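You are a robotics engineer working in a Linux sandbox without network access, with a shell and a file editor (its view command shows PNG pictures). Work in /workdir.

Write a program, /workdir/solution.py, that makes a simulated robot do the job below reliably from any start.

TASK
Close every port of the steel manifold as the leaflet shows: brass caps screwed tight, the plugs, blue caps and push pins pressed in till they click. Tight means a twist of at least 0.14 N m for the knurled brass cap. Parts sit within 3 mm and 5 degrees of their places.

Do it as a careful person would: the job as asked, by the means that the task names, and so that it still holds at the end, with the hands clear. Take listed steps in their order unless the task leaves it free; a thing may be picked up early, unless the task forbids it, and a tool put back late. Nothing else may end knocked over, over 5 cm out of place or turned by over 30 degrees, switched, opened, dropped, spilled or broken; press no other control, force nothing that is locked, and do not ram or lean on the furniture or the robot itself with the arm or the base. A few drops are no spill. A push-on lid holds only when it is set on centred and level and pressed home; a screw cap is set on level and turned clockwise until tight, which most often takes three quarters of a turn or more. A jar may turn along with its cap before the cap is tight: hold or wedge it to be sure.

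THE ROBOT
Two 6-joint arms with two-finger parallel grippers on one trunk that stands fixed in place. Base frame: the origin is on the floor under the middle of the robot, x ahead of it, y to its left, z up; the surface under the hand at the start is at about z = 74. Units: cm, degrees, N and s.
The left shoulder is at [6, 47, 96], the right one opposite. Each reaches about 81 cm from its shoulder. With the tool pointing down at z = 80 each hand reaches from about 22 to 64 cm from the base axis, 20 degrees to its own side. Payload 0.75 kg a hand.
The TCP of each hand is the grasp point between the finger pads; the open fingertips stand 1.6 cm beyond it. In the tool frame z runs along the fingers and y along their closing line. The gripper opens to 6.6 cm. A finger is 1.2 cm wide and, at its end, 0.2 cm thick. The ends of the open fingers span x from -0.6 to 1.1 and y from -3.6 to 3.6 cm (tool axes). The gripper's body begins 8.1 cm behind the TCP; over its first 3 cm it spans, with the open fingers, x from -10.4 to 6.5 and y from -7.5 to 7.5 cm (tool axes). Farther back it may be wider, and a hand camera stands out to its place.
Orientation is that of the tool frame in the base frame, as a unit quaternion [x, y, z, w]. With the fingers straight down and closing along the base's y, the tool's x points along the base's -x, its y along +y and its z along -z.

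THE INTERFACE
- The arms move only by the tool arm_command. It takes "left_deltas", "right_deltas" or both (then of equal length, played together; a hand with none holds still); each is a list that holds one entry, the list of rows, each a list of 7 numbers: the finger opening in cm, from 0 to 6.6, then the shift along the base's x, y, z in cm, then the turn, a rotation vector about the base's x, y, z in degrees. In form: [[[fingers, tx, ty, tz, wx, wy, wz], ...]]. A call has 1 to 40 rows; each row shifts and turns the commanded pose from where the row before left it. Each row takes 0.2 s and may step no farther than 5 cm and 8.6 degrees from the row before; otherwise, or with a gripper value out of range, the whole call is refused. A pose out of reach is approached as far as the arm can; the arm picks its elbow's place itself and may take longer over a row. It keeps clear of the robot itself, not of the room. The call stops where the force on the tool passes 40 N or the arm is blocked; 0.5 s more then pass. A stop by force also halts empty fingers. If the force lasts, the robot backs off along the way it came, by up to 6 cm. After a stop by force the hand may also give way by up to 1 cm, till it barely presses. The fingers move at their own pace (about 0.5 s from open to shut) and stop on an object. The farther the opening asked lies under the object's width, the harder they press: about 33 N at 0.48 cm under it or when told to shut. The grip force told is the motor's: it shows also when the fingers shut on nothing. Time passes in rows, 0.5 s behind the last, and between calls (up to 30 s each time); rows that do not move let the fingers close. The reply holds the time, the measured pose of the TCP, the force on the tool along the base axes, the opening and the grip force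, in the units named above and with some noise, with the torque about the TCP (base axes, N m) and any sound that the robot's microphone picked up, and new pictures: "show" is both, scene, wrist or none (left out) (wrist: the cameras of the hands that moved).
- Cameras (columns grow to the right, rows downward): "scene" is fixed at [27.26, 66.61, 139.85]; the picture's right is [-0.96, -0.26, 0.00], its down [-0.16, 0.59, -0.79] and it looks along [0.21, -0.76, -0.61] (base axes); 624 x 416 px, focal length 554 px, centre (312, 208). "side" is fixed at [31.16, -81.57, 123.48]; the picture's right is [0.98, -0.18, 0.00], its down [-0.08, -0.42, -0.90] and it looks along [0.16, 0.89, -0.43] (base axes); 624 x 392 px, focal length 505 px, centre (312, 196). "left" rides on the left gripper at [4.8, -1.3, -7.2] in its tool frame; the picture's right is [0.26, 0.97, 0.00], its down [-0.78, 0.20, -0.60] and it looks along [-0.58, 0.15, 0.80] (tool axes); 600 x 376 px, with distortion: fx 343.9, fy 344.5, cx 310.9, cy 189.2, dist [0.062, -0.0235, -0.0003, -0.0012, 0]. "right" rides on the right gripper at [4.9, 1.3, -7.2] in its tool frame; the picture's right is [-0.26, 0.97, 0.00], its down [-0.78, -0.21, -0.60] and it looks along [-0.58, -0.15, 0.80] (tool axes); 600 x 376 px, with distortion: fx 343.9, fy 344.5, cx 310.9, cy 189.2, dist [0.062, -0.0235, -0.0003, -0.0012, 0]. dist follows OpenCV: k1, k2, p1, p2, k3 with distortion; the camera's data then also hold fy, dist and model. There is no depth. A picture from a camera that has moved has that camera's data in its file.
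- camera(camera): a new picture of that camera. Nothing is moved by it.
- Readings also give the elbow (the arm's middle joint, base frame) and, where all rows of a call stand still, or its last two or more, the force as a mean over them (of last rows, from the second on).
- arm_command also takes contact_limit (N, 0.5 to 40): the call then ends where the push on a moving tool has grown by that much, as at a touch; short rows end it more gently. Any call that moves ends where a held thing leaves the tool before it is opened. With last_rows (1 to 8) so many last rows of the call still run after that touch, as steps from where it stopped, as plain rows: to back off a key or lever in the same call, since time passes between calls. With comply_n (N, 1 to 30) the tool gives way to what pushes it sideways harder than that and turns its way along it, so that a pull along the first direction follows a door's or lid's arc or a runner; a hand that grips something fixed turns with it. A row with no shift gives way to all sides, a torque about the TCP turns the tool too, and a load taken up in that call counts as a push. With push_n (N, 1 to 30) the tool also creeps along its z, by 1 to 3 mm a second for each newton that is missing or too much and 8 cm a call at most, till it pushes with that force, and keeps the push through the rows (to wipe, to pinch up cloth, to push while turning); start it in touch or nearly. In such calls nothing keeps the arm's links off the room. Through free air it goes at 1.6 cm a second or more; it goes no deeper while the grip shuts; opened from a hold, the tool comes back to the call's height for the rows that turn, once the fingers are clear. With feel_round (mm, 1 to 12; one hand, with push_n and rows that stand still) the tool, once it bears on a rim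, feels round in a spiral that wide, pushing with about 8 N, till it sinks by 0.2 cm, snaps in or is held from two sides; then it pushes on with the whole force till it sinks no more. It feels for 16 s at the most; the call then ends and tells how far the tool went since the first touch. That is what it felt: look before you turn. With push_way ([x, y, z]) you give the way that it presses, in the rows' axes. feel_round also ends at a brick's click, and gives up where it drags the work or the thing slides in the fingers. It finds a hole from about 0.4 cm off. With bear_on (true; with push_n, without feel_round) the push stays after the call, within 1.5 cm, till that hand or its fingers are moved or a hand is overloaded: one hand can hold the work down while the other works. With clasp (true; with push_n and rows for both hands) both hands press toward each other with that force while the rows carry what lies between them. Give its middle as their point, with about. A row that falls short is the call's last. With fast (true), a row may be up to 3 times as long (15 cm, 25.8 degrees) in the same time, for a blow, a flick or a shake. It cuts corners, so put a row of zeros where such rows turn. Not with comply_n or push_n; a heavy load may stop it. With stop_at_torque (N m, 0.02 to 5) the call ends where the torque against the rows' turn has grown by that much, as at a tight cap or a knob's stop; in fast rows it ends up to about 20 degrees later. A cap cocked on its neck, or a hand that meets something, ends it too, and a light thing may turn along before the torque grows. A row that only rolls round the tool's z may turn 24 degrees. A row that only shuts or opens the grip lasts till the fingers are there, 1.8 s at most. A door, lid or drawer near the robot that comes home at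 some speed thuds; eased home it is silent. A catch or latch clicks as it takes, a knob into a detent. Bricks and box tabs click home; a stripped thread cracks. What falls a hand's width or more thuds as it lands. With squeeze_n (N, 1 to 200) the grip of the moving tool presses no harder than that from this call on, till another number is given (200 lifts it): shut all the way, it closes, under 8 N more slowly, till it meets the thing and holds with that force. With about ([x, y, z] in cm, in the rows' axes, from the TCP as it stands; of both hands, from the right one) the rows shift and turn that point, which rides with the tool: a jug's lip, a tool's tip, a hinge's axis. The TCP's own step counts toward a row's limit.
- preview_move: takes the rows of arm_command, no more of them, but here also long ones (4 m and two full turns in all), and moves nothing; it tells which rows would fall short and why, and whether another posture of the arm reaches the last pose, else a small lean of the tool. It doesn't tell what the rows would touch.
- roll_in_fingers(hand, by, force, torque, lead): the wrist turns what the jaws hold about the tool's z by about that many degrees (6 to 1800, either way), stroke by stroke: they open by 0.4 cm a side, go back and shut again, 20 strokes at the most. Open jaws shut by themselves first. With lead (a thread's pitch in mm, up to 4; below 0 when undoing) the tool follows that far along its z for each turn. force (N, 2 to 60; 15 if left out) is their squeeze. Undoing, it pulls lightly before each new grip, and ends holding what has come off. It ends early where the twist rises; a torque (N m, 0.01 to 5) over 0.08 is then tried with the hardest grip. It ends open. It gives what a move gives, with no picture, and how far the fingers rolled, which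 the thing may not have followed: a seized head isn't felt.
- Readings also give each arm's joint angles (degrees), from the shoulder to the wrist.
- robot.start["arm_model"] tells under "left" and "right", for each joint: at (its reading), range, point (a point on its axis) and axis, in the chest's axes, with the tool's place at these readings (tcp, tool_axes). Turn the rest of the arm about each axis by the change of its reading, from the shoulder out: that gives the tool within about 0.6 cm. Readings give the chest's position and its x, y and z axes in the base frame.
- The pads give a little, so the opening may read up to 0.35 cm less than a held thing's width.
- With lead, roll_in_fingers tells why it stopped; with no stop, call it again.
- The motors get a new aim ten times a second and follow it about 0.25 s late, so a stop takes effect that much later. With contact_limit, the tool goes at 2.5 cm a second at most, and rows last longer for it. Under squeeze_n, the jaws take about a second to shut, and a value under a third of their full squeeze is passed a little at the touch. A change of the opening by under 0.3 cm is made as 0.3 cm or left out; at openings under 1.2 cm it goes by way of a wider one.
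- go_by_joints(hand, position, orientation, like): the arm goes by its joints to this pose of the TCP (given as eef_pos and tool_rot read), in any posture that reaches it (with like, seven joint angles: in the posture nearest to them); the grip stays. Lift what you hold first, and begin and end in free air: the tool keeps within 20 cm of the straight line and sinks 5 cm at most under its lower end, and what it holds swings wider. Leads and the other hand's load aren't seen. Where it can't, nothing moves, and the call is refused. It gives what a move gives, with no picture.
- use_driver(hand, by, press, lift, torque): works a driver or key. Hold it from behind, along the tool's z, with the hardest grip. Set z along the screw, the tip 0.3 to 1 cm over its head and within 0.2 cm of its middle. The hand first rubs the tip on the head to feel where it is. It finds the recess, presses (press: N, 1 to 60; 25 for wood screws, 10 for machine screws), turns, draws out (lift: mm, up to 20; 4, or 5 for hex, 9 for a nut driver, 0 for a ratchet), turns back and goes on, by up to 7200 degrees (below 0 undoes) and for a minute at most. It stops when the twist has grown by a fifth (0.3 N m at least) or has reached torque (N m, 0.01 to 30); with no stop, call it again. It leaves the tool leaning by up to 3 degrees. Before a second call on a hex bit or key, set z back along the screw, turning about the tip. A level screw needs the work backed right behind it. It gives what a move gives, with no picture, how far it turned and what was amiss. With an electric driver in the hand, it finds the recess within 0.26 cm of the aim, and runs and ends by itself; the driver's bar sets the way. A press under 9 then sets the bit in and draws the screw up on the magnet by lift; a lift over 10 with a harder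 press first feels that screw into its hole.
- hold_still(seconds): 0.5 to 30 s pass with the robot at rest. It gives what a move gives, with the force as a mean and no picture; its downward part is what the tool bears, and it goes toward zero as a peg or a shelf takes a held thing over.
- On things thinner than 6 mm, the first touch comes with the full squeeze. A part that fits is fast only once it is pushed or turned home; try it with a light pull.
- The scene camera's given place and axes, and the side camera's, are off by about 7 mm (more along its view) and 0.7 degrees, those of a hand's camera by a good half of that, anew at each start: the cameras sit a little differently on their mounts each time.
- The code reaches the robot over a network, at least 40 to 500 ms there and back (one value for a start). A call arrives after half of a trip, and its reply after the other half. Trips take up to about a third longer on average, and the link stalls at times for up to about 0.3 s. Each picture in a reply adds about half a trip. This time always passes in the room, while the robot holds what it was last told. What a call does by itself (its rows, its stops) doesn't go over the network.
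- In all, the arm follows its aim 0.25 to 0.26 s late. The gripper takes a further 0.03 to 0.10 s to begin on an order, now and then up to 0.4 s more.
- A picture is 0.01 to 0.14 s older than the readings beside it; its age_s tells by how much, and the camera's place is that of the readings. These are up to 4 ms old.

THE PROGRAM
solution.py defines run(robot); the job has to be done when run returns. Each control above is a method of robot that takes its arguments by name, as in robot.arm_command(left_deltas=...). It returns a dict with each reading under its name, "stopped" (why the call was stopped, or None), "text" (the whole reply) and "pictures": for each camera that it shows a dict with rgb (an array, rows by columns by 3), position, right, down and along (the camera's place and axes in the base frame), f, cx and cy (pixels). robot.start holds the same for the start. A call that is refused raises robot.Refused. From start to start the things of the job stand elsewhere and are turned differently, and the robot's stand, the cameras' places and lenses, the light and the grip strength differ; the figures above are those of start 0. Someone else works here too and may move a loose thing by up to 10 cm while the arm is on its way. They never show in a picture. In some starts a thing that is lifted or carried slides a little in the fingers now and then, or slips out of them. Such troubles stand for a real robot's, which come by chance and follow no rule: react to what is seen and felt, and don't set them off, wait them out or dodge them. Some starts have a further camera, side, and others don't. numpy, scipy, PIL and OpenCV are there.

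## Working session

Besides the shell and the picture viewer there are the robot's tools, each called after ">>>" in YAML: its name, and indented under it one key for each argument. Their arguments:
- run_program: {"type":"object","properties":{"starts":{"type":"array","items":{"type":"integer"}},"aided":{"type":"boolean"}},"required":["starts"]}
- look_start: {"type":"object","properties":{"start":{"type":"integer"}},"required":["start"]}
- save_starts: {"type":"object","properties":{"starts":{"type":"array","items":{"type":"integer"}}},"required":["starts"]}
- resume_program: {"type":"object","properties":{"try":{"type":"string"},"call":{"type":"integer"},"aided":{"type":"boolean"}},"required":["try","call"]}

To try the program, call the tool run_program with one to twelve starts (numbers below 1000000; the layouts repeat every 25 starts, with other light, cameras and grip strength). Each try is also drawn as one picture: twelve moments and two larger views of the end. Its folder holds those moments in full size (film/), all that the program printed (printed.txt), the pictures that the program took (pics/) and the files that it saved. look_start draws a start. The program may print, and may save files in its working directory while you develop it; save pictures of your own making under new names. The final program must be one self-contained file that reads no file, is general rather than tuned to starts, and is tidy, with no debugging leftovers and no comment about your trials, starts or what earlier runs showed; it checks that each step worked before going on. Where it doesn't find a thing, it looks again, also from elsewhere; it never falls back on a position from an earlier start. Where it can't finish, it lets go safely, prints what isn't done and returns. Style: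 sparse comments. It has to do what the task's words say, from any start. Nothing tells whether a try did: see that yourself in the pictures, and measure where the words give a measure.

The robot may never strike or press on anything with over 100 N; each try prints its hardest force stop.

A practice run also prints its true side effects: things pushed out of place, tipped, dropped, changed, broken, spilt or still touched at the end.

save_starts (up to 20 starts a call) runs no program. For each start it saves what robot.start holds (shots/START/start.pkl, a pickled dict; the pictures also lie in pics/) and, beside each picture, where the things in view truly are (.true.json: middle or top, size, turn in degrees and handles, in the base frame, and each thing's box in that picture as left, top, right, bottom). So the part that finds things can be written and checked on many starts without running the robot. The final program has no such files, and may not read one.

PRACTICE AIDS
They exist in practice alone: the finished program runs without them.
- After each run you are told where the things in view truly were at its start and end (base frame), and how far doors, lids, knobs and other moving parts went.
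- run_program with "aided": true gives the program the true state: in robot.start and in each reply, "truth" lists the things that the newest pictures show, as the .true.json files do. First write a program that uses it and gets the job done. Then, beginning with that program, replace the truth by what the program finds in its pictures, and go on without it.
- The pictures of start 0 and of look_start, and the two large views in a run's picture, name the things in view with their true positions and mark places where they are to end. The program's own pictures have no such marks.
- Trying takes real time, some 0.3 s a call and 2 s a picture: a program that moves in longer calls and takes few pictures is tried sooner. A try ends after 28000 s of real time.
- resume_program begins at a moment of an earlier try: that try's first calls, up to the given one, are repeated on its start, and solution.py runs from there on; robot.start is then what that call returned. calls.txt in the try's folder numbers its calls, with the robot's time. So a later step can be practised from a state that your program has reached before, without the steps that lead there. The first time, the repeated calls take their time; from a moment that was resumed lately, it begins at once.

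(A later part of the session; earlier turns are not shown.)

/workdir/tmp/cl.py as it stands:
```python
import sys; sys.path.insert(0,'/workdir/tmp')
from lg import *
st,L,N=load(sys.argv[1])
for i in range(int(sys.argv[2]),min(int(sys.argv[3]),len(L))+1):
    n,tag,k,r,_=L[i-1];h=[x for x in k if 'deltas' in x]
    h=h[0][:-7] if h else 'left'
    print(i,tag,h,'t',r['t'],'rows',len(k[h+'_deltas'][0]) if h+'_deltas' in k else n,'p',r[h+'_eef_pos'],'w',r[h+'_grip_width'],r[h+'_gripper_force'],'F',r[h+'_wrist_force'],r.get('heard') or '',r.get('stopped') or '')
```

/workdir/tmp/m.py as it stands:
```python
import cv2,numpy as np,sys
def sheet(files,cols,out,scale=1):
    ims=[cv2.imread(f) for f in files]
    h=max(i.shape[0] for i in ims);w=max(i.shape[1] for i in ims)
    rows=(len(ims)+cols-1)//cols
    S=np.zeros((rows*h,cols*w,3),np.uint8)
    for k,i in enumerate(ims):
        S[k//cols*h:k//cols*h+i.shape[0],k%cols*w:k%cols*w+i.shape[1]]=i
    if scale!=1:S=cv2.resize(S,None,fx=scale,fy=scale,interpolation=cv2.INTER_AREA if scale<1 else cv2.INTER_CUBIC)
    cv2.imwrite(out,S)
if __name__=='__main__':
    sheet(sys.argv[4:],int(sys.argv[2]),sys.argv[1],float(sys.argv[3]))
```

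>>> run_program:
  starts: [1,2,4,5]
  aided: true

```text
start 1: the program ran to its end; ended at 992 s after 503 calls; force stops 0; side effects: none; picture: runs/018_start1/film.png
truly, at the start (base frame, cm): valve face cover middle [50.7, 22.7, 74.7], turned -104.0 degrees; large port plug middle [72.1, -17.2, 75.3], turned -63.0 degrees; large port plug middle [64.3, -26.7, 75.3], turned -114.0 degrees; small port plug middle [50.6, -22.2, 75.3], turned -104.0 degrees; small port plug middle [56.8, -25.6, 75.3], turned -113.0 degrees; small port plug middle [56.0, -31.2, 75.3], turned -92.0 degrees; thread cap middle [41.9, -12.1, 74.8], turned -61.0 degrees; thread cap middle [48.1, -27.5, 74.8], turned -64.0 degrees; knurled brass cap middle [46.1, 14.4, 74.9], turned -109.0 degrees; knurled brass cap middle [44.1, 21.2, 74.9], turned -107.0 degrees; push pin middle [67.0, 12.2, 76.2], turned -92.0 degrees; push pin middle [66.8, 7.8, 76.2], turned -92.0 degrees; steel manifold middle [55.7, 1.0, 77.3], turned -90.0 degrees; push pin holder middle [66.9, 10.0, 75.3], turned -92.0 degrees
truly, at the end (base frame, cm): valve face cover middle [58.6, 1.0, 79.2], turned -90.0 degrees; large port plug middle [72.1, -17.2, 75.3], turned -63.0 degrees; large port plug middle [64.3, -26.7, 75.3], turned -114.0 degrees; small port plug middle [50.6, -22.2, 75.3], turned -104.0 degrees; small port plug middle [56.8, -25.6, 75.3], turned -113.0 degrees; small port plug middle [56.0, -31.2, 75.3], turned -92.0 degrees; thread cap middle [41.9, -12.1, 74.8], turned -61.0 degrees; thread cap middle [48.1, -27.5, 74.8], turned -64.0 degrees; knurled brass cap middle [52.5, -8.6, 80.2], turned 170.0 degrees; knurled brass cap middle [52.5, 10.6, 80.2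], turned -67.0 degrees; push pin middle [58.7, -1.2, 79.6], turned -114.0 degrees; push pin middle [66.8, 7.8, 76.2], turned -92.0 degrees; push pin holder middle [66.9, 10.0, 75.3], turned -92.0 degrees; steel manifold middle [55.7, 1.0, 77.3], turned -90.0 degrees; leaflet middle [81.4, 9.8, 87.3], turned -92.0 degrees
[169] M1 True 78 0.87 [0.03 0.02 0.12] TRUE-me [-0.03 -0.02 -0.13] z[79.3, 81.1] yaw -67.0 tilt 0
[326] M2 True 74 0.77 [-0.08 -0.01  0.12] TRUE-me [ 0.08  0.01 -0.13] z[79.3, 81.1] yaw 170.0 tilt 0
[326] no plan valve face []
[355] TROUBLE valve face the cover is no longer where it was
[359] after TRUE-me [ 6.49 -1.01 -5.81] z[74.0, 75.4] yaw -100.0 tilt 0 tool [51.92 27.22 79.86]
[394] valve face True 82 0.81 [ 0.02 -0.08  0.  ] TRUE-me [-0.02 -0.02 -0.  ] z[78.5, 79.9] yaw -90.0 tilt 0
[430] right pin hole True 39 0.85 [-0.05  0.05  0.14] TRUE-me [ 0.04 -0.05 -0.06] z[78.0, 81.1] yaw -114.0 tilt 1
[436] TROUBLE left pin hole the push pin is no longer where it was
[440] after TRUE-me [-0.27 -1.49 -5.34] z[74.7, 77.7] yaw -92.0 tilt 0 tool [67.62 10.1  81.96]
[445] TROUBLE left pin hole the push pin is no longer where it was
[449] after TRUE-me [-0.09 -1.73 -5.04] z[74.7, 77.7] yaw -92.0 tilt 0 tool [67.44 10.35 81.67]
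[454] TROUBLE left pin hole the push pin is no longer where it was
[458] after TRUE-me [-0.22 -1.71 -5.41] z[74.7, 77.7] yaw -92.0 tilt 0 tool [67.57 10.33 82.04]
[463] TROUBLE left pin hole the push pin is no longer where it was
[467] after TRUE-me [-0.05 -1.56 -5.21] z[74.7, 77.7] yaw -92.0 tilt 0 tool [67.4  10.18 81.84]
[472] TROUBLE left pin hole the push pin is no longer where it was
[476] after TRUE-me [-0.09 -1.61 -5.35] z[74.7, 77.7] yaw -92.0 tilt 0 tool [67.44 10.23 81.98]
[481] TROUBLE left pin hole the push pin is no longer where it was
[485] after TRUE-me [ 0.19 -1.48 -5.03] z[74.7, 77.7] yaw -92.0 tilt 0 tool [67.16 10.1  81.66]
[490] TROUBLE left pin hole the push pin is no longer where it was
[494] after TRUE-me [ 0.   -1.49 -5.41] z[74.7, 77.7] yaw -92.0 tilt 0 tool [67.35 10.11 82.04]
[499] TROUBLE left pin hole the push pin is no longer where it was
[503] after TRUE-me [-0.08 -1.65 -5.29] z[74.7, 77.7] yaw -92.0 tilt 0 tool [67.43 10.27 81.92]
Traceback (most recent call last):
  File "solution.py", line 1419, in run
    try: main(Spy(robot))
         ~~~~^^^^^^^^^^^^
  File "solution.py", line 1378, in main
    job.close(port)
    ~~~~~~~~~^^^^^^
  File "solution.py", line 1369, in close
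    raise Trouble("no more tries")
<run_path>.Trouble: no more tries
calls 503 cpu 21

start 2: the program ran to its end; ended at 721 s after 386 calls; force stops 0; side effects: none; picture: runs/018_start2/film.png
truly, at the start (base frame, cm): valve face cover middle [54.1, 18.6, 74.7], turned -97.0 degrees; large port plug middle [68.3, -19.3, 75.3], turned -78.0 degrees; large port plug middle [62.4, -28.3, 75.3], turned -110.0 degrees; small port plug middle [56.0, -15.3, 75.3], turned -120.0 degrees; small port plug middle [67.6, -13.0, 75.3], turned -90.0 degrees; small port plug middle [46.9, -30.1, 75.3], turned -109.0 degrees; thread cap middle [49.0, -14.4, 74.8], turned -109.0 degrees; thread cap middle [61.0, -20.4, 74.8], turned -78.0 degrees; knurled brass cap middle [38.3, 16.2, 74.9], turned -83.0 degrees; knurled brass cap middle [49.0, 27.7, 74.9], turned -121.0 degrees; push pin middle [64.2, 27.7, 76.2], turned -89.0 degrees; push pin middle [64.3, 23.3, 76.2], turned -89.0 degrees; steel manifold middle [55.7, 1.0, 77.3], turned -90.0 degrees
truly, at the end (base frame, cm): valve face cover middle [54.1, 18.6, 74.7], turned -97.0 degrees; large port plug middle [68.3, -19.3, 75.3], turned -78.0 degrees; large port plug middle [62.4, -28.3, 75.3], turned -110.0 degrees; small port plug middle [56.0, -15.3, 75.3], turned -120.0 degrees; small port plug middle [67.6, -13.0, 75.3], turned -90.0 degrees; small port plug middle [46.9, -30.1, 75.3], turned -109.0 degrees; thread cap middle [49.0, -14.4, 74.8], turned -109.0 degrees; thread cap middle [61.0, -20.4, 74.8], turned -78.0 degrees; knurled brass cap middle [52.5, 10.6, 80.2], turned -30.0 degrees; knurled brass cap middle [54.6, -8.2, 79.8], turned 97.0 degrees; push pin middle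 [64.2, 27.7, 76.2], turned -89.0 degrees; push pin middle [64.3, 23.3, 76.2], turned -89.0 degrees; push pin holder middle [64.2, 25.5, 75.3], turned -89.0 degrees
[183] M1 True 79 0.76 [-0.01  0.04  0.12] TRUE-me [ 0.01 -0.04 -0.13] z[79.3, 81.1] yaw -30.0 tilt 0
[250] TROUBLE M2 the brass cap is not in the fingers
[254] after TRUE-me [ 1.67  0.87 -3.66] z[78.0, 81.5] yaw 97.0 tilt 90 tool [52.77 -8.7  82.53]
[254] no plan M2 []
[276] no plan M2 []
[298] no plan M2 []
[320] no plan M2 []
[342] no plan M2 []
[364] no plan M2 []
Traceback (most recent call last):
  File "solution.py", line 1419, in run
    try: main(Spy(robot))
         ~~~~^^^^^^^^^^^^
  File "solution.py", line 1378, in main
    job.close(port)
    ~~~~~~~~~^^^^^^
  File "solution.py", line 1369, in close
    raise Trouble("no more tries")
<run_path>.Trouble: no more tries
calls 386 cpu 21

start 4: the program ran to its end; ended at 1331 s after 670 calls; force stops 0; side effects: none; picture: runs/018_start4/film.png
truly, at the start (base frame, cm): valve face cover middle [56.1, 19.8, 74.7], turned -101.0 degrees; large port plug middle [66.8, -17.9, 75.3], turned -107.0 degrees; large port plug middle [65.8, -26.9, 75.3], turned -118.0 degrees; small port plug middle [44.8, -9.9, 75.3], turned -91.0 degrees; small port plug middle [46.0, -22.4, 75.3], turned -77.0 degrees; small port plug middle [52.2, -18.1, 75.3], turned -107.0 degrees; thread cap middle [39.7, -18.5, 74.8], turned -104.0 degrees; thread cap middle [38.3, -23.4, 74.8], turned -99.0 degrees; knurled brass cap middle [37.9, 12.0, 74.9], turned -91.0 degrees; knurled brass cap middle [50.1, 27.6, 74.9], turned -72.0 degrees; push pin middle [65.1, 23.7, 76.2], turned -114.0 degrees; push pin middle [63.3, 19.7, 76.2], turned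 -114.0 degrees; steel manifold middle [55.7, 1.0, 77.3], turned -90.0 degrees; push pin holder middle [64.2, 21.7, 75.3], turned -114.0 degrees
truly, at the end (base frame, cm): valve face cover middle [58.7, 1.0, 79.2], turned -90.0 degrees; large port plug middle [66.8, -17.9, 75.3], turned -107.0 degrees; large port plug middle [68.7, -32.3, 75.3], turned -174.0 degrees; small port plug middle [44.8, -9.9, 75.3], turned -91.0 degrees; small port plug middle [46.0, -22.4, 75.3], turned -77.0 degrees; small port plug middle [52.2, -18.1, 75.3], turned -107.0 degrees; thread cap middle [58.7, 7.0, 80.2], turned -83.0 degrees; thread cap middle [58.7, -5.0, 80.2], turned 20.0 degrees; knurled brass cap middle [52.5, 10.6, 80.2], turned -32.0 degrees; knurled brass cap middle [52.5, -8.6, 80.2], turned -81.0 degrees; push pin middle [58.7, -1.2, 79.5], turned -100.0 degrees; push pin middle [58.7, 3.2, 79.5], turned -126.0 degrees; lid middle [87.7, -35.0, 89.3], turned -80.0 degrees; penetrating oil can middle [87.7, -35.0, 82.1], turned -80.0 degrees; steel manifold middle [55.7, 1.0, 77.3], turned -90.0 degrees
ROUBLE right pin hole the push pin is no longer where it was
[370] after TRUE-me [ 0.36 -0.79 -2.99] z[74.7, 77.7] yaw -114.0 tilt 0 tool [65.58 23.53 79.63]
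[408] right pin hole True 42 0.75 [-0.05  0.08  0.07] TRUE-me [ 0.05 -0.07 -0.09] z[78.0, 81.1] yaw -100.0 tilt 0
[420] TROUBLE left pin hole the push pin is no longer where it was
[424] after TRUE-me [ 0.54 -0.33 -2.35] z[74.7, 77.7] yaw -114.0 tilt 0 tool [63.54 19.   78.98]
[435] TROUBLE left pin hole the push pin is no longer where it was
[439] after TRUE-me [ 0.6  -0.33 -2.39] z[74.7, 77.7] yaw -114.0 tilt 0 tool [63.48 19.01 79.02]
[475] left pin hole True 50 0.91 [-0.08  0.05  0.12] TRUE-me [ 0.07 -0.05 -0.14] z[78.0, 81.1] yaw -126.0 tilt 0
[547] X True 72 0.66 [ 0.05 -0.01 -0.02] TRUE-me [-0.05  0.01  0.07] z[79.3, 81.0] yaw -83.0 tilt 0
[589] Y True 80 0.79 [ 0.03 -0.01  0.07] TRUE-me [-0.03  0.01 -0.02] z[79.3, 81.0] yaw 20.0 tilt 0
[603] TROUBLE P the red plug is not in the fingers
[607] after TRUE-me [ 2.9  -5.3  -3.29] z[72.8, 77.8] yaw -174.0 tilt 124 tool [ 65.77 -28.    77.36]
[612] TROUBLE P the red plug is no longer where it was
[616] after TRUE-me [ 0.06 -0.42 -6.61] z[72.8, 77.8] yaw -174.0 tilt 124 tool [ 68.6  -32.88  80.68]
[621] TROUBLE P the red plug is no longer where it was
[625] after TRUE-me [-0.   -0.52 -6.51] z[72.8, 77.8] yaw -174.0 tilt 124 tool [ 68.67 -32.78  80.58]
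[630] TROUBLE P the red plug is no longer where it was
[634] after TRUE-me [ 0.21 -0.51 -6.36] z[72.8, 77.8] yaw -174.0 tilt 124 tool [ 68.46 -32.79  80.43]
[639] TROUBLE P the red plug is no longer where it was
[643] after TRUE-me [ 0.08 -0.41 -6.54] z[72.8, 77.8] yaw -174.0 tilt 124 tool [ 68.59 -32.89  80.61]
[648] TROUBLE P the red plug is no longer where it was
[652] after TRUE-me [ 0.14 -0.34 -6.61] z[72.8, 77.8] yaw -174.0 tilt 124 tool [ 68.53 -32.96  80.68]
[657] TROUBLE P the red plug is no longer where it was
[661] after TRUE-me [ 0.3  -0.48 -6.46] z[72.8, 77.8] yaw -174.0 tilt 124 tool [ 68.36 -32.82  80.53]
[666] TROUBLE P the red plug is no longer where it was
[670] after TRUE-me [ 0.23 -0.29 -6.52] z[72.8, 77.8] yaw -174.0 tilt 124 tool [ 68.44 -33.01  80.59]
Traceback (most recent call last):
  File "solution.py", line 1419, in run
    try: main(Spy(robot))
         ~~~~^^^^^^^^^^^^
  File "solution.py", line 1378, in main
    job.close(port)
    ~~~~~~~~~^^^^^^
  File "solution.py", line 1369, in close
    raise Trouble("no more tries")
<run_path>.Trouble: no more tries
calls 670 cpu 38

start 5: the program ran to its end; ended at 1274 s after 791 calls; force stops 0; side effects: none; picture: runs/018_start5/film.png
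truly, at the start (base frame, cm): valve face cover middle [55.8, 24.7, 74.7], turned -88.0 degrees; large port plug middle [63.2, -14.4, 75.3], turned -77.0 degrees; large port plug middle [62.8, -29.3, 75.3], turned -94.0 degrees; small port plug middle [53.6, -17.0, 75.3], turned -68.0 degrees; small port plug middle [42.7, -24.9, 75.3], turned -128.0 degrees; small port plug middle [55.1, -31.4, 75.3], turned -100.0 degrees; thread cap middle [45.2, -9.2, 74.8], turned -71.0 degrees; thread cap middle [49.7, -29.6, 74.8], turned -90.0 degrees; knurled brass cap middle [44.3, 21.1, 74.9], turned -114.0 degrees; knurled brass cap middle [48.6, 26.6, 74.9], turned -54.0 degrees; push pin middle [71.5, 26.4, 76.2], turned -89.0 degrees; push pin middle [71.6, 22.0, 76.2], turned -89.0 degrees; steel manifold middle [55.7, 1.0, 77.3], turned -90.0 degrees
truly, at the end (base frame, cm): valve face cover middle [58.7, 1.0, 79.2], turned -90.0 degrees; large port plug middle [58.7, -8.8, 78.7], turned -64.0 degrees; large port plug middle [58.7, 10.8, 78.7], turned -48.0 degrees; small port plug middle [52.5, 1.0, 78.7], turned -55.0 degrees; small port plug middle [52.5, 4.6, 78.7], turned -8.0 degrees; small port plug middle [52.5, -2.6, 78.7], turned -75.0 degrees; thread cap middle [58.7, 7.0, 80.2], turned -60.0 degrees; thread cap middle [58.7, -5.0, 80.2], turned 17.0 degrees; knurled brass cap middle [52.5, 10.6, 80.2], turned -68.0 degrees; knurled brass cap middle [52.5, -8.6, 80.2], turned -63.0 degrees; push pin middle [58.7, -1.2, 79.6], turned -121.0 degrees; push pin middle [58.7, 3.2, 79.5], turned -100.0 degrees
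[169] M1 True 78 0.83 [-0.05  0.01  0.13] TRUE-me [ 0.05 -0.01 -0.14] z[79.3, 81.1] yaw -68.0 tilt 0
[319] M2 True 73 0.8 [ 0.   -0.01  0.16] TRUE-me [-0.    0.01 -0.17] z[79.3, 81.1] yaw -63.0 tilt 0
[356] valve face True 94 0.91 [ 0.   -0.01  0.04] TRUE-me [-0.    0.01 -0.04] z[78.5, 79.9] yaw -89.0 tilt 0
[386] missed right pin hole [-0.07  0.07  1.94]
[396] missed right pin hole [-0.06  0.01  1.56]
[418] right pin hole True 38 0.79 [-0.04  0.08  0.18] TRUE-me [ 0.05 -0.08 -0.1 ] z[78.0, 81.1] yaw -120.0 tilt 1
[456] left pin hole True 41 0.82 [-0.07  0.05  0.11] TRUE-me [ 0.07 -0.05 -0.13] z[78.0, 81.1] yaw -100.0 tilt 0
[497] X True 72 0.71 [ 0.02 -0.04  0.04] TRUE-me [-0.02  0.04  0.01] z[79.3, 81.0] yaw -60.0 tilt 0
[538] Y True 79 0.82 [0.02 0.   0.02] TRUE-me [-0.02 -0.    0.03] z[79.3, 81.0] yaw 17.0 tilt 0
[609] P True 40 0.75 [ 0.02 -0.05 -0.03] TRUE-me [-0.02  0.05  0.05] z[77.4, 80.0] yaw -47.0 tilt 1
[648] T True 41 0.76 [ 0.04  0.   -0.03] TRUE-me [-0.04 -0.    0.05] z[77.4, 80.0] yaw -64.0 tilt 0
[688] A True 39 0.83 [ 0.01 -0.03  0.04] TRUE-me [-0.01  0.03 -0.02] z[77.4, 80.0] yaw -7.0 tilt 0
[720] missed L [0.14 0.16 0.86]
[731] missed L [0.25 0.21 1.14]
[749] L True 40 0.89 [ 0.01 -0.01  0.04] TRUE-me [-0.01  0.01 -0.02] z[77.4, 80.0] yaw -55.0 tilt 1
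[789] B True 33 0.8 [-0.01 -0.   -0.01] TRUE-me [0.01 0.   0.03] z[77.4, 79.9] yaw -75.0 tilt 0
calls 791 cpu 27
```

```bash
cd /workdir; tmp/sd 18_2 225 255; python3 tmp/cl.py 18_2 240 251; tmp/sd 18_4 590 607; python3 tmp/cl.py 18_4 600 604; python3 tmp/lg.py 18_2 3 .7 236-254; cp tmp/a.png tmp/b.png; python3 tmp/lg.py 18_4 3 .7 596-616; python3 tmp/m.py tmp/a.png 1 1 tmp/b.png tmp/a.png
```

```text
[226] sink 0 52 0.52 [-0.02 -0. 0.13 0. 0. -0.] at [35.13 -0.07 74.09] TRUE-me [0.11 0. -0.14] z[74.0, 75.8] yaw -156.0 tilt 0
[228] gripped 2.4 off [-0.02 0. -0.01] [-0.17 0.03 -0.01]
[230] held 1 57 0.72 [0.01 0.01 0. -0.05 -2.73 0.01] at [35.34 0.06 77.22] TRUE-me [0.12 0. -0.17] z[77.1, 79.0] yaw -156.0 tilt 0
[234] held 1 56 0.74 [-0.03 -0.01 0.05 0.02 -0.31 -0.01] at [51.93 -7.53 83.63] TRUE-me [0.11 -0.01 -0.07] z[83.5, 85.5] yaw -129.0 tilt 4
[234] manifold fit 131 0.74 [-0.04 0.05 -0.01 0. 0. -0.06]
[236] held 1 59 0.78 [0.01 0. -0.01 -0.02 -0.93 0.] at [52.24 -7.98 82.42] TRUE-me [0.04 0.11 -0.07] z[82.4, 84.3] yaw -129.0 tilt 2
[236] manifold fit 142 0.78 [0.02 -0. -0. 0.03 -0.01 -0.03]
[238] held 1 57 0.72 [0. 0.01 -0.01 0.01 1.43 0.] at [52.51 -8.27 81.44] TRUE-me [0.05 0.04 -0.1] z[81.3, 83.3] yaw -129.0 tilt 3
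[238] manifold fit 141 0.75 [-0.01 0.02 -0.01 -0.01 -0.03 0.07]
[240] held 2.5 47 0.57 [-0.01 0.01 -0. 0.49 1.75 -0.1] at [52.21 -8.14 80.71] TRUE-me [0.05 0.09 -0.09] z[80.6, 82.6] yaw -129.0 tilt 2
[240] manifold fit 134 0.73 [-0.03 -0.03 -0.03 -0.01 0.01 -0.01]
[241] entry [-0.02 0.02 1.12]
[242] lower 0.88 [0.05 0.07 1.04] 
[243] lower 0.55 [0.08 0.07 1.03] 
[244] stroke 0 0.09 [0.64 -0.09 1.22] [-11.4 -11.87 4.83] None
[250] TROUBLE M2 the brass cap is not in the fingers
[254] after TRUE-me [1.67 0.87 -3.66] z[78.0, 81.5] yaw 97.0 tilt 90 tool [52.77 -8.7 82.53]
[254] no plan M2 []
240 fit M2 right t 448.3 rows 1 p [52.37, -8.27, 82.91] w 2.4 27.6 F [0.9, 2.0, 3.2]  
241 fit M2 right t 449.6 rows 3 p [52.46, -8.37, 82.54] w 2.4 28.2 F [-14.5, -11.1, 0.5]  
242 fit M2 right t 450.7 rows 3 p [52.54, -8.32, 82.45] w 2.4 28.3 F [-14.5, -10.0, 1.0]  
243 fit M2 right t 451.9 rows 3 p [52.56, -8.32, 82.44] w 2.4 27.9 F [-6.5, -3.3, 4.2]  
244 fit M2 right t 456.4 rows 20 p [53.14, -8.38, 82.86] w 2.4 28.0 F [-11.9, -13.1, 5.0]  
245 fit M2 right t 458.2 rows 3 p [53.11, -8.33, 82.84] w 3.69 0.1 F [-4.5, -4.0, -0.5]  
246 fit M2 right t 462.4 rows 18 p [52.16, -8.29, 82.51] w 3.69 0.1 F [-15.0, -10.4, 2.0]  
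247 fit M2 right t 464.0 rows 5 p [52.51, -8.28, 82.49] w 3.69 0.0 F [8.5, 7.1, -2.9]  
248 fit M2 right t 465.1 rows 3 p [52.56, -8.27, 82.45] w 3.66 0.1 F [8.1, 6.3, 8.8]  
249 fit M2 right t 466.5 rows 3 p [52.92, -8.81, 82.34] w 0.0 21.9 F [-2.9, -2.7, 7.0]  
250 fit M2 right t 467.8 rows 4 p [52.92, -8.81, 82.33] w 0.0 22.0 F [-3.1, -2.9, 7.8]  
251 fit M2 right t 469.0 rows 3 p [52.5, -9.21, 85.43] w 0.0 22.2 F [7.6, 6.1, -2.6]  
[595] sink 3.2 56 0.8 [-0.01 -0.01 -0.02 -0. 0. -0.] at [65.89 -27.92 74.02] TRUE-me [-0.04 0.06 0.04] z[74.0, 76.5] yaw -118.0 tilt 0
[597] sink 1.7 86 0.85 [0.01 0. 0.01 -0. -0. 0.] at [65.9 -27.92 74.06] TRUE-me [-0.05 0.06 0.01] z[74.0, 76.5] yaw -118.0 tilt 0
[599] sink 0.7 81 0.77 [0. -0. 0.01 -0. -0. -0.] at [65.9 -27.92 74.06] TRUE-me [-0.05 0.07 0.01] z[74.0, 76.5] yaw -118.0 tilt 0
[601] sink 0 91 0.83 [0.02 0.03 0. 0. 0. -0.] at [65.93 -27.9 74.05] TRUE-me [-0.07 0.04 0.02] z[74.0, 76.5] yaw -118.0 tilt 0
[603] gripped 2.26 off [-0.06 0. -0.12] [-0.2 -0.33 0.03]
[603] TROUBLE P the red plug is not in the fingers
[607] after TRUE-me [2.9 -5.3 -3.29] z[72.8, 77.8] yaw -174.0 tilt 124 tool [65.77 -28. 77.36]
[607] PLAN P 6.89 right 24.0 [68.97 -33.46 74.05] [37. 0. 74.05]
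600 pick red plug right t 1202.7 rows 3 p [65.8, -27.41, 77.32] w 3.35 0.1 F [-14.7, -4.6, 3.0]  
601 pick red plug right t 1203.6 rows 1 p [65.81, -27.42, 77.33] w 3.35 0.0 F [-13.6, -3.5, 2.6]  
602 pick red plug right t 1205.3 rows 3 p [65.89, -27.45, 77.38] w 2.26 27.5 F [-6.5, -0.8, 2.5]  
603 pick red plug right t 1206.9 rows 4 p [65.9, -27.47, 77.38] w 2.26 28.1 F [-5.0, -1.1, 1.9]  
604 pick red plug right t 1208.3 rows 3 p [66.14, -27.64, 81.5] w 2.26 28.2 F [0.4, 1.2, -5.2]  
```

View /workdir/tmp/a.png

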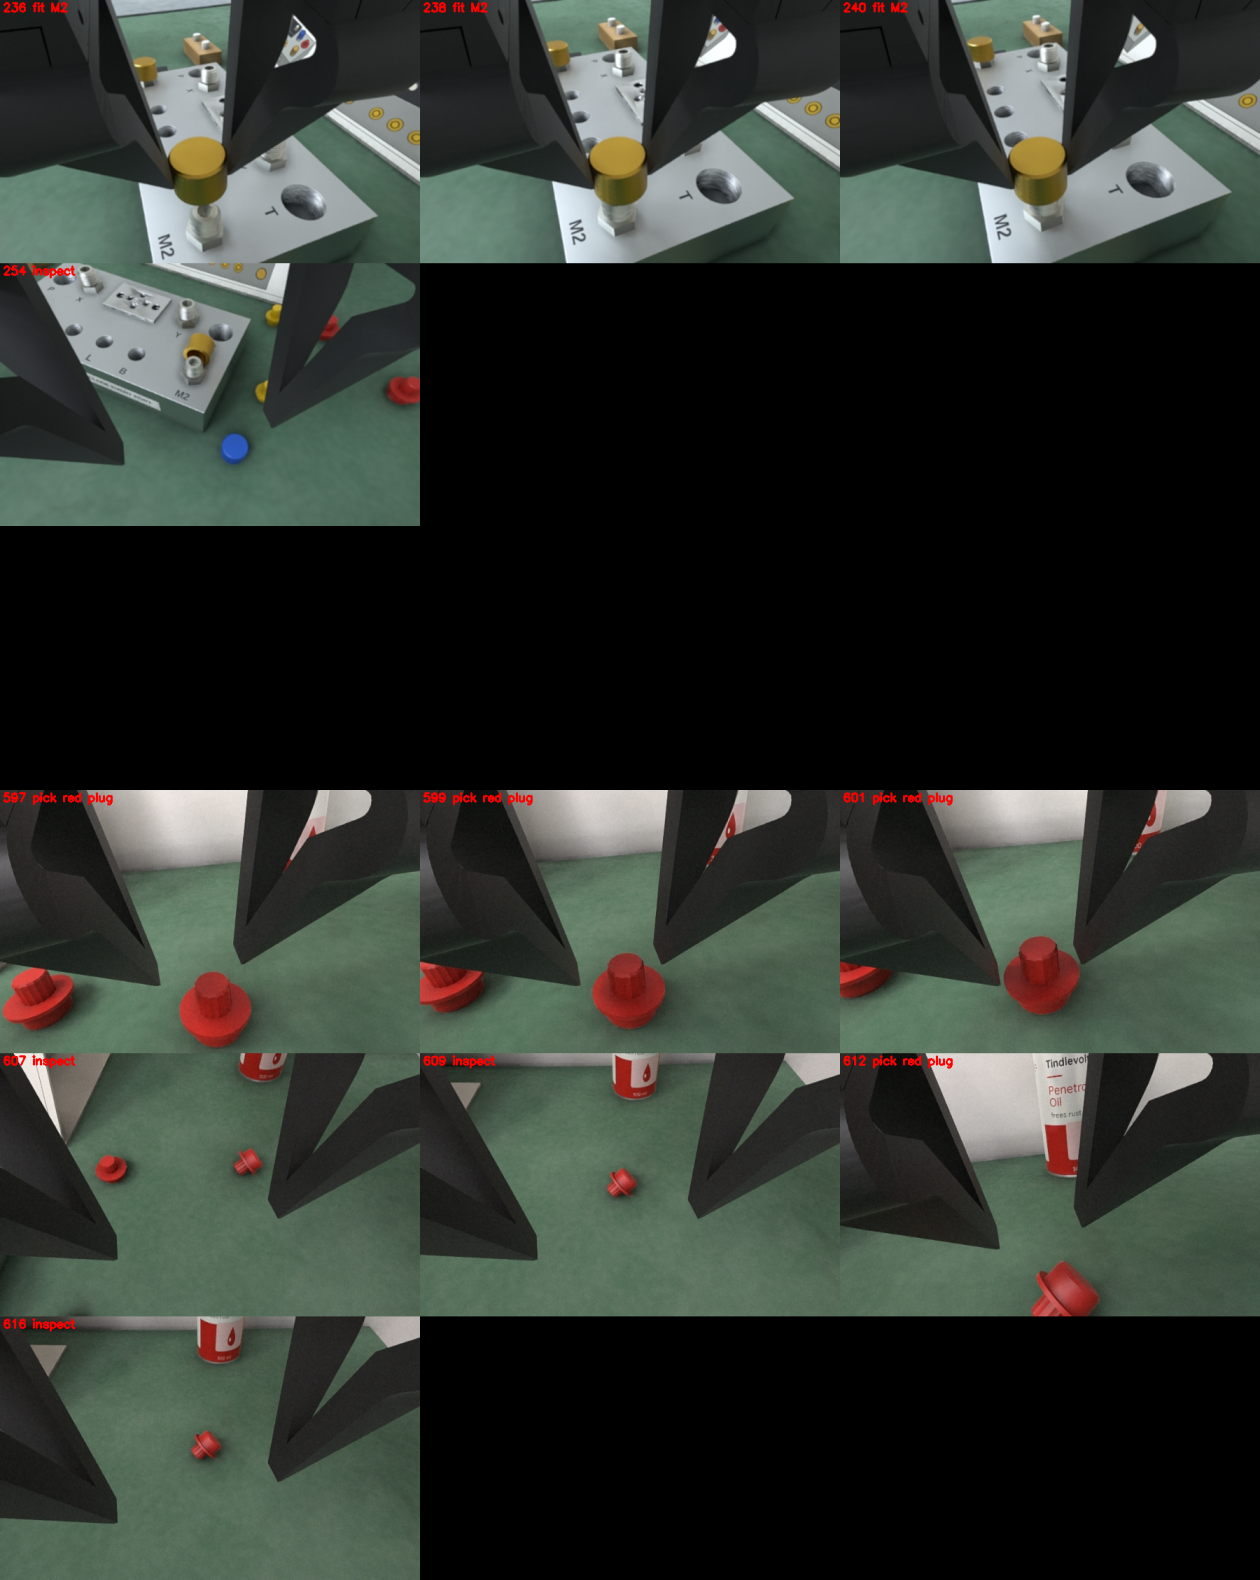

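```bash
cd /workdir; cat > tmp/ins <<'EOF'
#!/bin/bash
tmp/sd $1 ${2:-0} ${3:-9999} 'PLAN|entry|lower|press|home|stroke [01] |missed' | sed -E 's/^\[([0-9]+)\] PLAN ([^0-9]*[12]?) [0-9.]+ (left|right) ([0-9]+).*/\n\1 \2 \3\4/; s/^\[[0-9]+\] //; s/stroke ([01]) ([-0-9.]+) (\[[^]]*\]).*/s\1 \3/; s/ None//; s/lower /l/; s/press /p/; s/heard: //; s/entry //;s/ $//; s/0\././g' | tr '\n' '|' | sed 's/||/\n/g; s/|/ /g' | grep -E "${4:-home}"; echo
EOF
chmod +x tmp/ins; for r in 17 18_1 18_2 18_4 18_5; do tmp/ins $r 0 9999 'M[12].*s0'; done; tmp/ins 18_5 0 9999 'pin|L '; tmp/ins 18_4 0 9999 'pin.*home';  tmp/ins 18_1 0 9999 'pin.*home'
```

```text
 50 M1 left12 [.19 -.09 1.31] l.88 [-.1 -.01 .95] [.72 -.21 1.85] l.55 [-.09 -.03 .78] [-15.49 12.55 2.79] s0 [.02 -.14 .68] s1 [.02 -.01 .31] home True [.02 .08 .08]
211 M2 right12 [-.1 -.11 .98] l.88 [-.04 -.07 .91] [-7.73 -5.83 .84] l.55 [-.02 -.06 .7] [4.55 3.49 9.69] s0 [-.09 -.03 .65] s1 [-.09 -.01 .5] home True [.17 -.04 -.06]

 50 M1 left8 [-.08 -.09 1.11] l.88 [-.1 -. .77] l.55 [-.09 . .78] s0 [.04 .01 .66] s1 [-.04 .28 -.06] home True [.02 -.07 -.03]
199 M2 right16 [.07 .11 1.27] l.88 [.03 .02 1.17] l.55 [.02 .03 1.04] s0 [.03 .01 .82] s1 [.17 -.03 .47] home True [.1 -.04 -.07]

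 50 M1 left8 [.2 .07 1.39] l.88 [-.1 -.04 .78] l.55 [-.09 -.04 .77] s0 [-.03 .02 .69] s1 [.01 -.07 .41] home True [-.02 -.2 .04]
213 M2 right16 [-.02 .02 1.12] l.88 [.05 .07 1.04] l.55 [.08 .07 1.03] s0 [.64 -.09 1.22] 

 50 M1 left12 [-.02 -. 1.19] l.88 [-.07 .03 .76] l.55 [-.06 . .75] s0 [-.04 -.01 .66] s1 [.01 -.14 .64] home True [-.03 -.14 -.01]
199 M2 right12 [-.09 .08 1.23] l.88 [-.03 -.08 .74] l.55 [-.04 -.08 .73] s0 [-. -.03 .67] s1 [.04 -.03 .52] home True [.04 -.05 -.03]

 50 M1 left8 [-.09 .04 1.09] l.88 [-.1 -.01 .79] l.55 [-.08 -.01 .77] s0 [-.07 -.01 .7] s1 [-.03 -.11 .52] home True [-.04 -.13 -.09]
199 M2 right12 [.03 -.03 1.19] l.88 [.02 .03 1.14] l.55 [.01 .13 1.06] s0 [.1 .02 .64] s1 [-.15 .01 .16] home True [-.12 -.01 .01]

356 right pin hole left40 [.02 -.11 2.06] l1.57 [.18 -.24 2.01] p2 [-.06 .04 1.96] p5 [-.07 .07 1.94] missed right pin hole [-.07 .07 1.94] [.37 -.18 2.04] l1.57 [.35 -.19 2.04] p2 [-.1 -.07 1.98] p5 [-.06 .01 1.56] missed right pin hole [-.06 .01 1.56] [-.14 .3 1.93] l1.57 [-.18 .22 .95] l1.25 [-.31 .29 1.14] l.94 [-.16 .17 .94] l.63 [-.07 .08 .83] l.31 [-.02 .04 .62] p2 [-.16 .16 .62] p5 [-.15 .15 .59] p8 [-.1 .12 .49] p11 [-.13 .14 .45] p14 [-.18 .18 -.01] snap home True [-.21 .17 .02]
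418 left pin hole left40 [-.1 -.04 1.83] l1.57 [.02 . 1.51] l1.25 [.06 -.01 1.44] l.94 [.14 -.13 1.39] p2 [.1 -.09 1.35] p5 [-.02 .02 1.27] p8 [-.1 .07 .55] p11 [-.07 .08 .02] snap home True [-.07 .07 .03]
688 L right28 [.02 .01 1.05] l.82 [.04 .05 1.02] l.55 [.04 .07 1.02] p2 [.21 .2 1.06] p5 [.16 .17 .91] p8 [.14 .16 .86] missed L [.14 .16 .86] [.27 .17 1.16] l.82 [.32 .27 1.17] p2 [.28 .23 1.17] p5 [.27 .22 1.16] p8 [.25 .21 1.14] missed L [.25 .21 1.14] [-.16 -.07 1.14] l.82 [-.05 -.07 1.05] l.55 [-.09 -.06 .97] p2 [-.07 -.06 .91] p5 [-.12 -.11 .84] p8 [-.18 -.2 .57] p11 [-.09 -.09 -.03] snap home True [-.07 -.07 -.02]

370 right pin hole left44 [-.09 .06 1.8] l1.57 [. .03 1.56] l1.25 [.07 -.11 1.37] l.94 [.1 -.1 1.35] p2 [.07 -.05 1.3] p5 [.05 -.02 1.29] p8 [-.17 .18 .59] p11 [-.05 .09 .05] snap home True [-.07 .07 .03]
439 left pin hole left36 [. .04 1.82] l1.57 [.02 .01 1.82] l1.25 [.13 -.04 1.44] l.94 [.11 -.07 1.37] p2 [.04 -. 1.29] p5 [-.13 .15 .63] p8 [-.11 .12 .06] snap home True [-.1 .08 .05]

394 right pin hole left44 [.09 -.04 2.12] l1.57 [.08 -.14 2.01] p2 [-.16 .15 1.39] p5 [-.19 .14 .7] p8 [-.22 .13 .13] snap home True [-.24 .14 .15]
```

```bash
cd /workdir; tmp/sd 18_5 357 418 'held|manif|gripped|sink' | cut -c1-140; tmp/sd 18_5 695 749 'held|manif|gripped|sink' | cut -c1-140
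```

```text
[362] sink 3.2 37 0.82 [0.03 0.11 0.11 0. -0. -0.] at [71.18 26.39 76.75] TRUE-me [0.2 -0.17 -0.13] z[74.7, 77.7] yaw -89.0 tilt 0
[364] sink 1.7 44 0.85 [0.01 -0.01 0.09 -0. -0. -0.] at [71.19 26.38 76.72] TRUE-me [0.19 -0.16 -0.11] z[74.7, 77.7] yaw -89.0 tilt 0
[366] sink 0.7 31 0.61 [0.02 0.01 0.09 0. -0. 0.] at [71.21 26.39 76.72] TRUE-me [0.17 -0.17 -0.11] z[74.7, 77.7] yaw -89.0 tilt 0
[368] sink 0 34 0.67 [-0.01 -0.01 0.08 -0. -0. 0.] at [71.2 26.38 76.71] TRUE-me [0.17 -0.16 -0.1] z[74.7, 77.7] yaw -89.0 tilt 0
[370] gripped 1.23 off [-0.03 0. 0.] [-0.19 0.37 0.19]
[372] held 1 37 0.62 [0.04 -0.01 -0.08 -0.04 1.92 0.04] at [71. 26.29 79.56] TRUE-me [0.29 -0.17 -0.15] z[77.5, 80.6] yaw -89.0 tilt 1
[376] held 2.5 29 0.34 [0.98 -0.05 -1.31 0.3 -24.25 -0.18] at [58.19 0.01 85.25] TRUE-me [1.06 -0.93 -0.39] z[82.9, 86.1] yaw -114.0 tilt 7
[376] manifold fit 12 1.0 [0. 0.02 -0.02 0.04 0.01 0.01]
[378] held 2.5 24 0.28 [0.87 -0.08 -1.97 1.29 -17.76 -0.83] at [57.44 0.14 84.61] TRUE-me [1.45 -1.29 -0.93] z[81.7, 84.9] yaw -114.0 tilt 5
[378] manifold fit 25 0.81 [0.04 0.03 -0.01 0.05 -0.05 0.03]
[380] held 2.5 25 0.31 [0.91 -0.05 -1.33 0.77 -24.71 -0.44] at [57.63 -0.41 83.26] TRUE-me [1.03 -0.91 -0.59] z[80.8, 83.9] yaw -114.0 tilt 
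[380] manifold fit 43 0.88 [0.02 0.01 -0. 0.04 0.01 0.01]
[382] held 2.5 28 0.33 [0.89 -0.09 -1.85 1.36 -19.82 -0.88] at [57.11 -0.31 82.92] TRUE-me [1.38 -1.13 -0.92] z[80.0, 83.2] yaw -114.0 tilt 
[382] manifold fit 36 0.72 [0.02 0.01 -0. 0.04 -0.01 0.01]
[389] held 2.5 23 0.33 [0.66 -0.03 -0.94 1.57 -25.83 -0.9] at [57.74 -0.61 83.56] TRUE-me [0.83 -0.62 -0.48] z[81.1, 84.4] yaw -117.0 tilt 8
[392] held 1 34 0.61 [-0.08 -0.01 0.07 0.19 -8.07 -0.14] at [58.83 -1.48 82.3] TRUE-me [0.1 -0.02 -0.09] z[80.2, 83.5] yaw -118.0 tilt 10
[392] manifold fit 42 0.86 [0.01 0. 0. 0.02 -0. -0.01]
[399] held 1 35 0.64 [0.03 0.01 -0.04 -0.03 -0.6 0.02] at [58.36 -1.37 82.44] TRUE-me [0.12 -0.08 -0.12] z[80.4, 83.4] yaw -118.0 tilt 1
[402] held 1 42 0.76 [-0.01 -0. 0. -0.01 0.01 0.01] at [58.5 -1.23 82.27] TRUE-me [0.17 -0.11 -0.15] z[80.2, 83.3] yaw -118.0 tilt 3
[402] manifold fit 49 0.83 [-0. -0. 0.01 0.02 -0.01 -0.04]
[696] sink 1.7 67 0.83 [0.03 0.02 0.04 -0. -0. 0.] at [53.29 -17.22 74.08] TRUE-me [0.01 0.07 -0.02] z[74.0, 76.6] yaw -68.0 tilt 0
[698] sink 0.7 67 0.8 [-0.02 -0.01 0.04 -0. -0. -0.] at [53.27 -17.23 74.08] TRUE-me [0.03 0.08 -0.02] z[74.0, 76.6] yaw -68.0 tilt 0
[700] sink 0 71 0.84 [-0. -0.02 0.03 0. -0. -0.] at [53.27 -17.25 74.08] TRUE-me [0.03 0.1 -0.01] z[74.0, 76.6] yaw -68.0 tilt 0
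[702] gripped 1.06 off [0.01 0. 0.06] [0.32 0.12 0.09]
[704] held 1 39 0.91 [-0.01 -0. -0.08 0.02 -0.67 -0.] at [53.54 -17.27 77.34] TRUE-me [-0.03 0.04 -0.08] z[77.2, 79.8] yaw -68.0 tilt 0
[708] held 1 40 0.89 [0. -0. -0.01 0. -0.44 0.] at [52.33 1.25 81.77] TRUE-me [0.03 -0.01 -0.1] z[81.6, 84.3] yaw -54.0 tilt 5
[708] manifold fit 32 0.94 [-0.01 -0. -0.01 0.01 0.01 -0.03]
[710] held 1 43 0.96 [-0. 0. 0. -0. 0.38 0.] at [52.06 1.31 80.54] TRUE-me [0.03 -0.01 -0.08] z[80.4, 83.0] yaw -54.0 tilt 2
[710] manifold fit 50 0.91 [0.01 -0. 0.01 -0.01 -0. -0.01]
[712] held 1 44 0.98 [-0. 0. -0. 0.01 -0.18 -0.] at [52.14 1.1 79.5] TRUE-me [0.06 0.08 -0.05] z[79.4, 82.0] yaw -54.0 tilt 1
[712] manifold fit 56 0.9 [-0. -0.01 0. -0.01 0. 0.]
[714] held 1 39 0.91 [-0.01 -0. 0.03 0. 0.09 0.] at [52.15 0.93 79.] TRUE-me [0.02 0.04 -0.04] z[78.9, 81.5] yaw -54.0 tilt 0
[714] manifold fit 61 0.92 [-0.01 0. -0. 0.02 0.03 -0.04]
[723] held 1 40 0.85 [0.08 0. -0.08 -0.02 5.51 0.01] at [52.45 0.98 79.97] TRUE-me [0.04 0. -0.11] z[79.8, 82.5] yaw -54.0 tilt 6
[726] held 1 42 0.89 [0. 0. -0.02 0.02 -0.11 -0.01] at [52.25 1.11 78.9] TRUE-me [0.03 0.05 -0.05] z[78.8, 81.4] yaw -54.0 tilt 1
[726] manifold fit 48 0.77 [0. -0.01 0.01 0.03 0.02 -0.04]
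[734] held 1 40 0.87 [-0.02 -0. 0.02 0.06 -0.8 -0.03] at [52.47 0.99 79.79] TRUE-me [0. 0.07 -0.04] z[79.7, 82.2] yaw -54.0 tilt 1
[737] held 1 39 0.85 [-0. 0. 0.01 0.02 -0.09 -0.01] at [51.98 0.7 78.88] TRUE-me [0.09 -0.03 -0.03] z[78.8, 81.4] yaw -54.0 tilt 1
[737] manifold fit 62 0.93 [-0.03 -0.01 -0. -0.02 0.04 0.04]
```

```bash
cd /workdir; ls; ls dev tmp runs; wc -l dev/*.py; cat dev/mk
```

```text
dev
pics
runs
shots
solution.py
start0
tmp
dev:
base.py
cal.py
cam.py
e1.py
e2.py
e3.py
e4.py
e5.py
e6.py
e7.py
e8.py
hook.py
k2_.py
k_.py
kin.py
kin2.py
mk
old
p1.py
p2.py
p3.py
p4.py
p5.py
t1.py
x.py

runs:
003_start0
004_start0
005_start0
006_start0
007_start0
008_start0
009_start1
009_start10
009_start11
009_start18
009_start2
009_start3
009_start4
009_start5
010_start0
011_start3
012_start3
013_start0
014_start0
015_start3
016_start3
017_start3
018_start1
018_start2
018_start4
018_start5

tmp:
a.png
b.png
ba.pkl
ba.py
c.py
cl.py
cov.py
dt.py
dt2.py
f.py
fg.py
fg2.py
ins
j.py
k.py
k2.py
lg.py
m.py
o.py
o1.txt
o2.txt
pl.py
prof.py
q.py
rp.py
sd
st.py
sv.py
tr.py
tr2.py
z.py
   22 dev/base.py
   26 dev/cal.py
   19 dev/cam.py
   29 dev/e1.py
   19 dev/e2.py
   56 dev/e3.py
   47 dev/e4.py
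   10 dev/e5.py
   14 dev/e6.py
   26 dev/e7.py
   31 dev/e8.py
   46 dev/hook.py
   15 dev/k2_.py
   22 dev/k_.py
   34 dev/kin.py
   16 dev/kin2.py
  307 dev/p1.py
  463 dev/p2.py
   83 dev/p3.py
  214 dev/p4.py
  313 dev/p5.py
    9 dev/t1.py
  113 dev/x.py
 1934 total
#!/bin/bash
cd /workdir/dev; cat "$@" hook.py > ../solution.py
```

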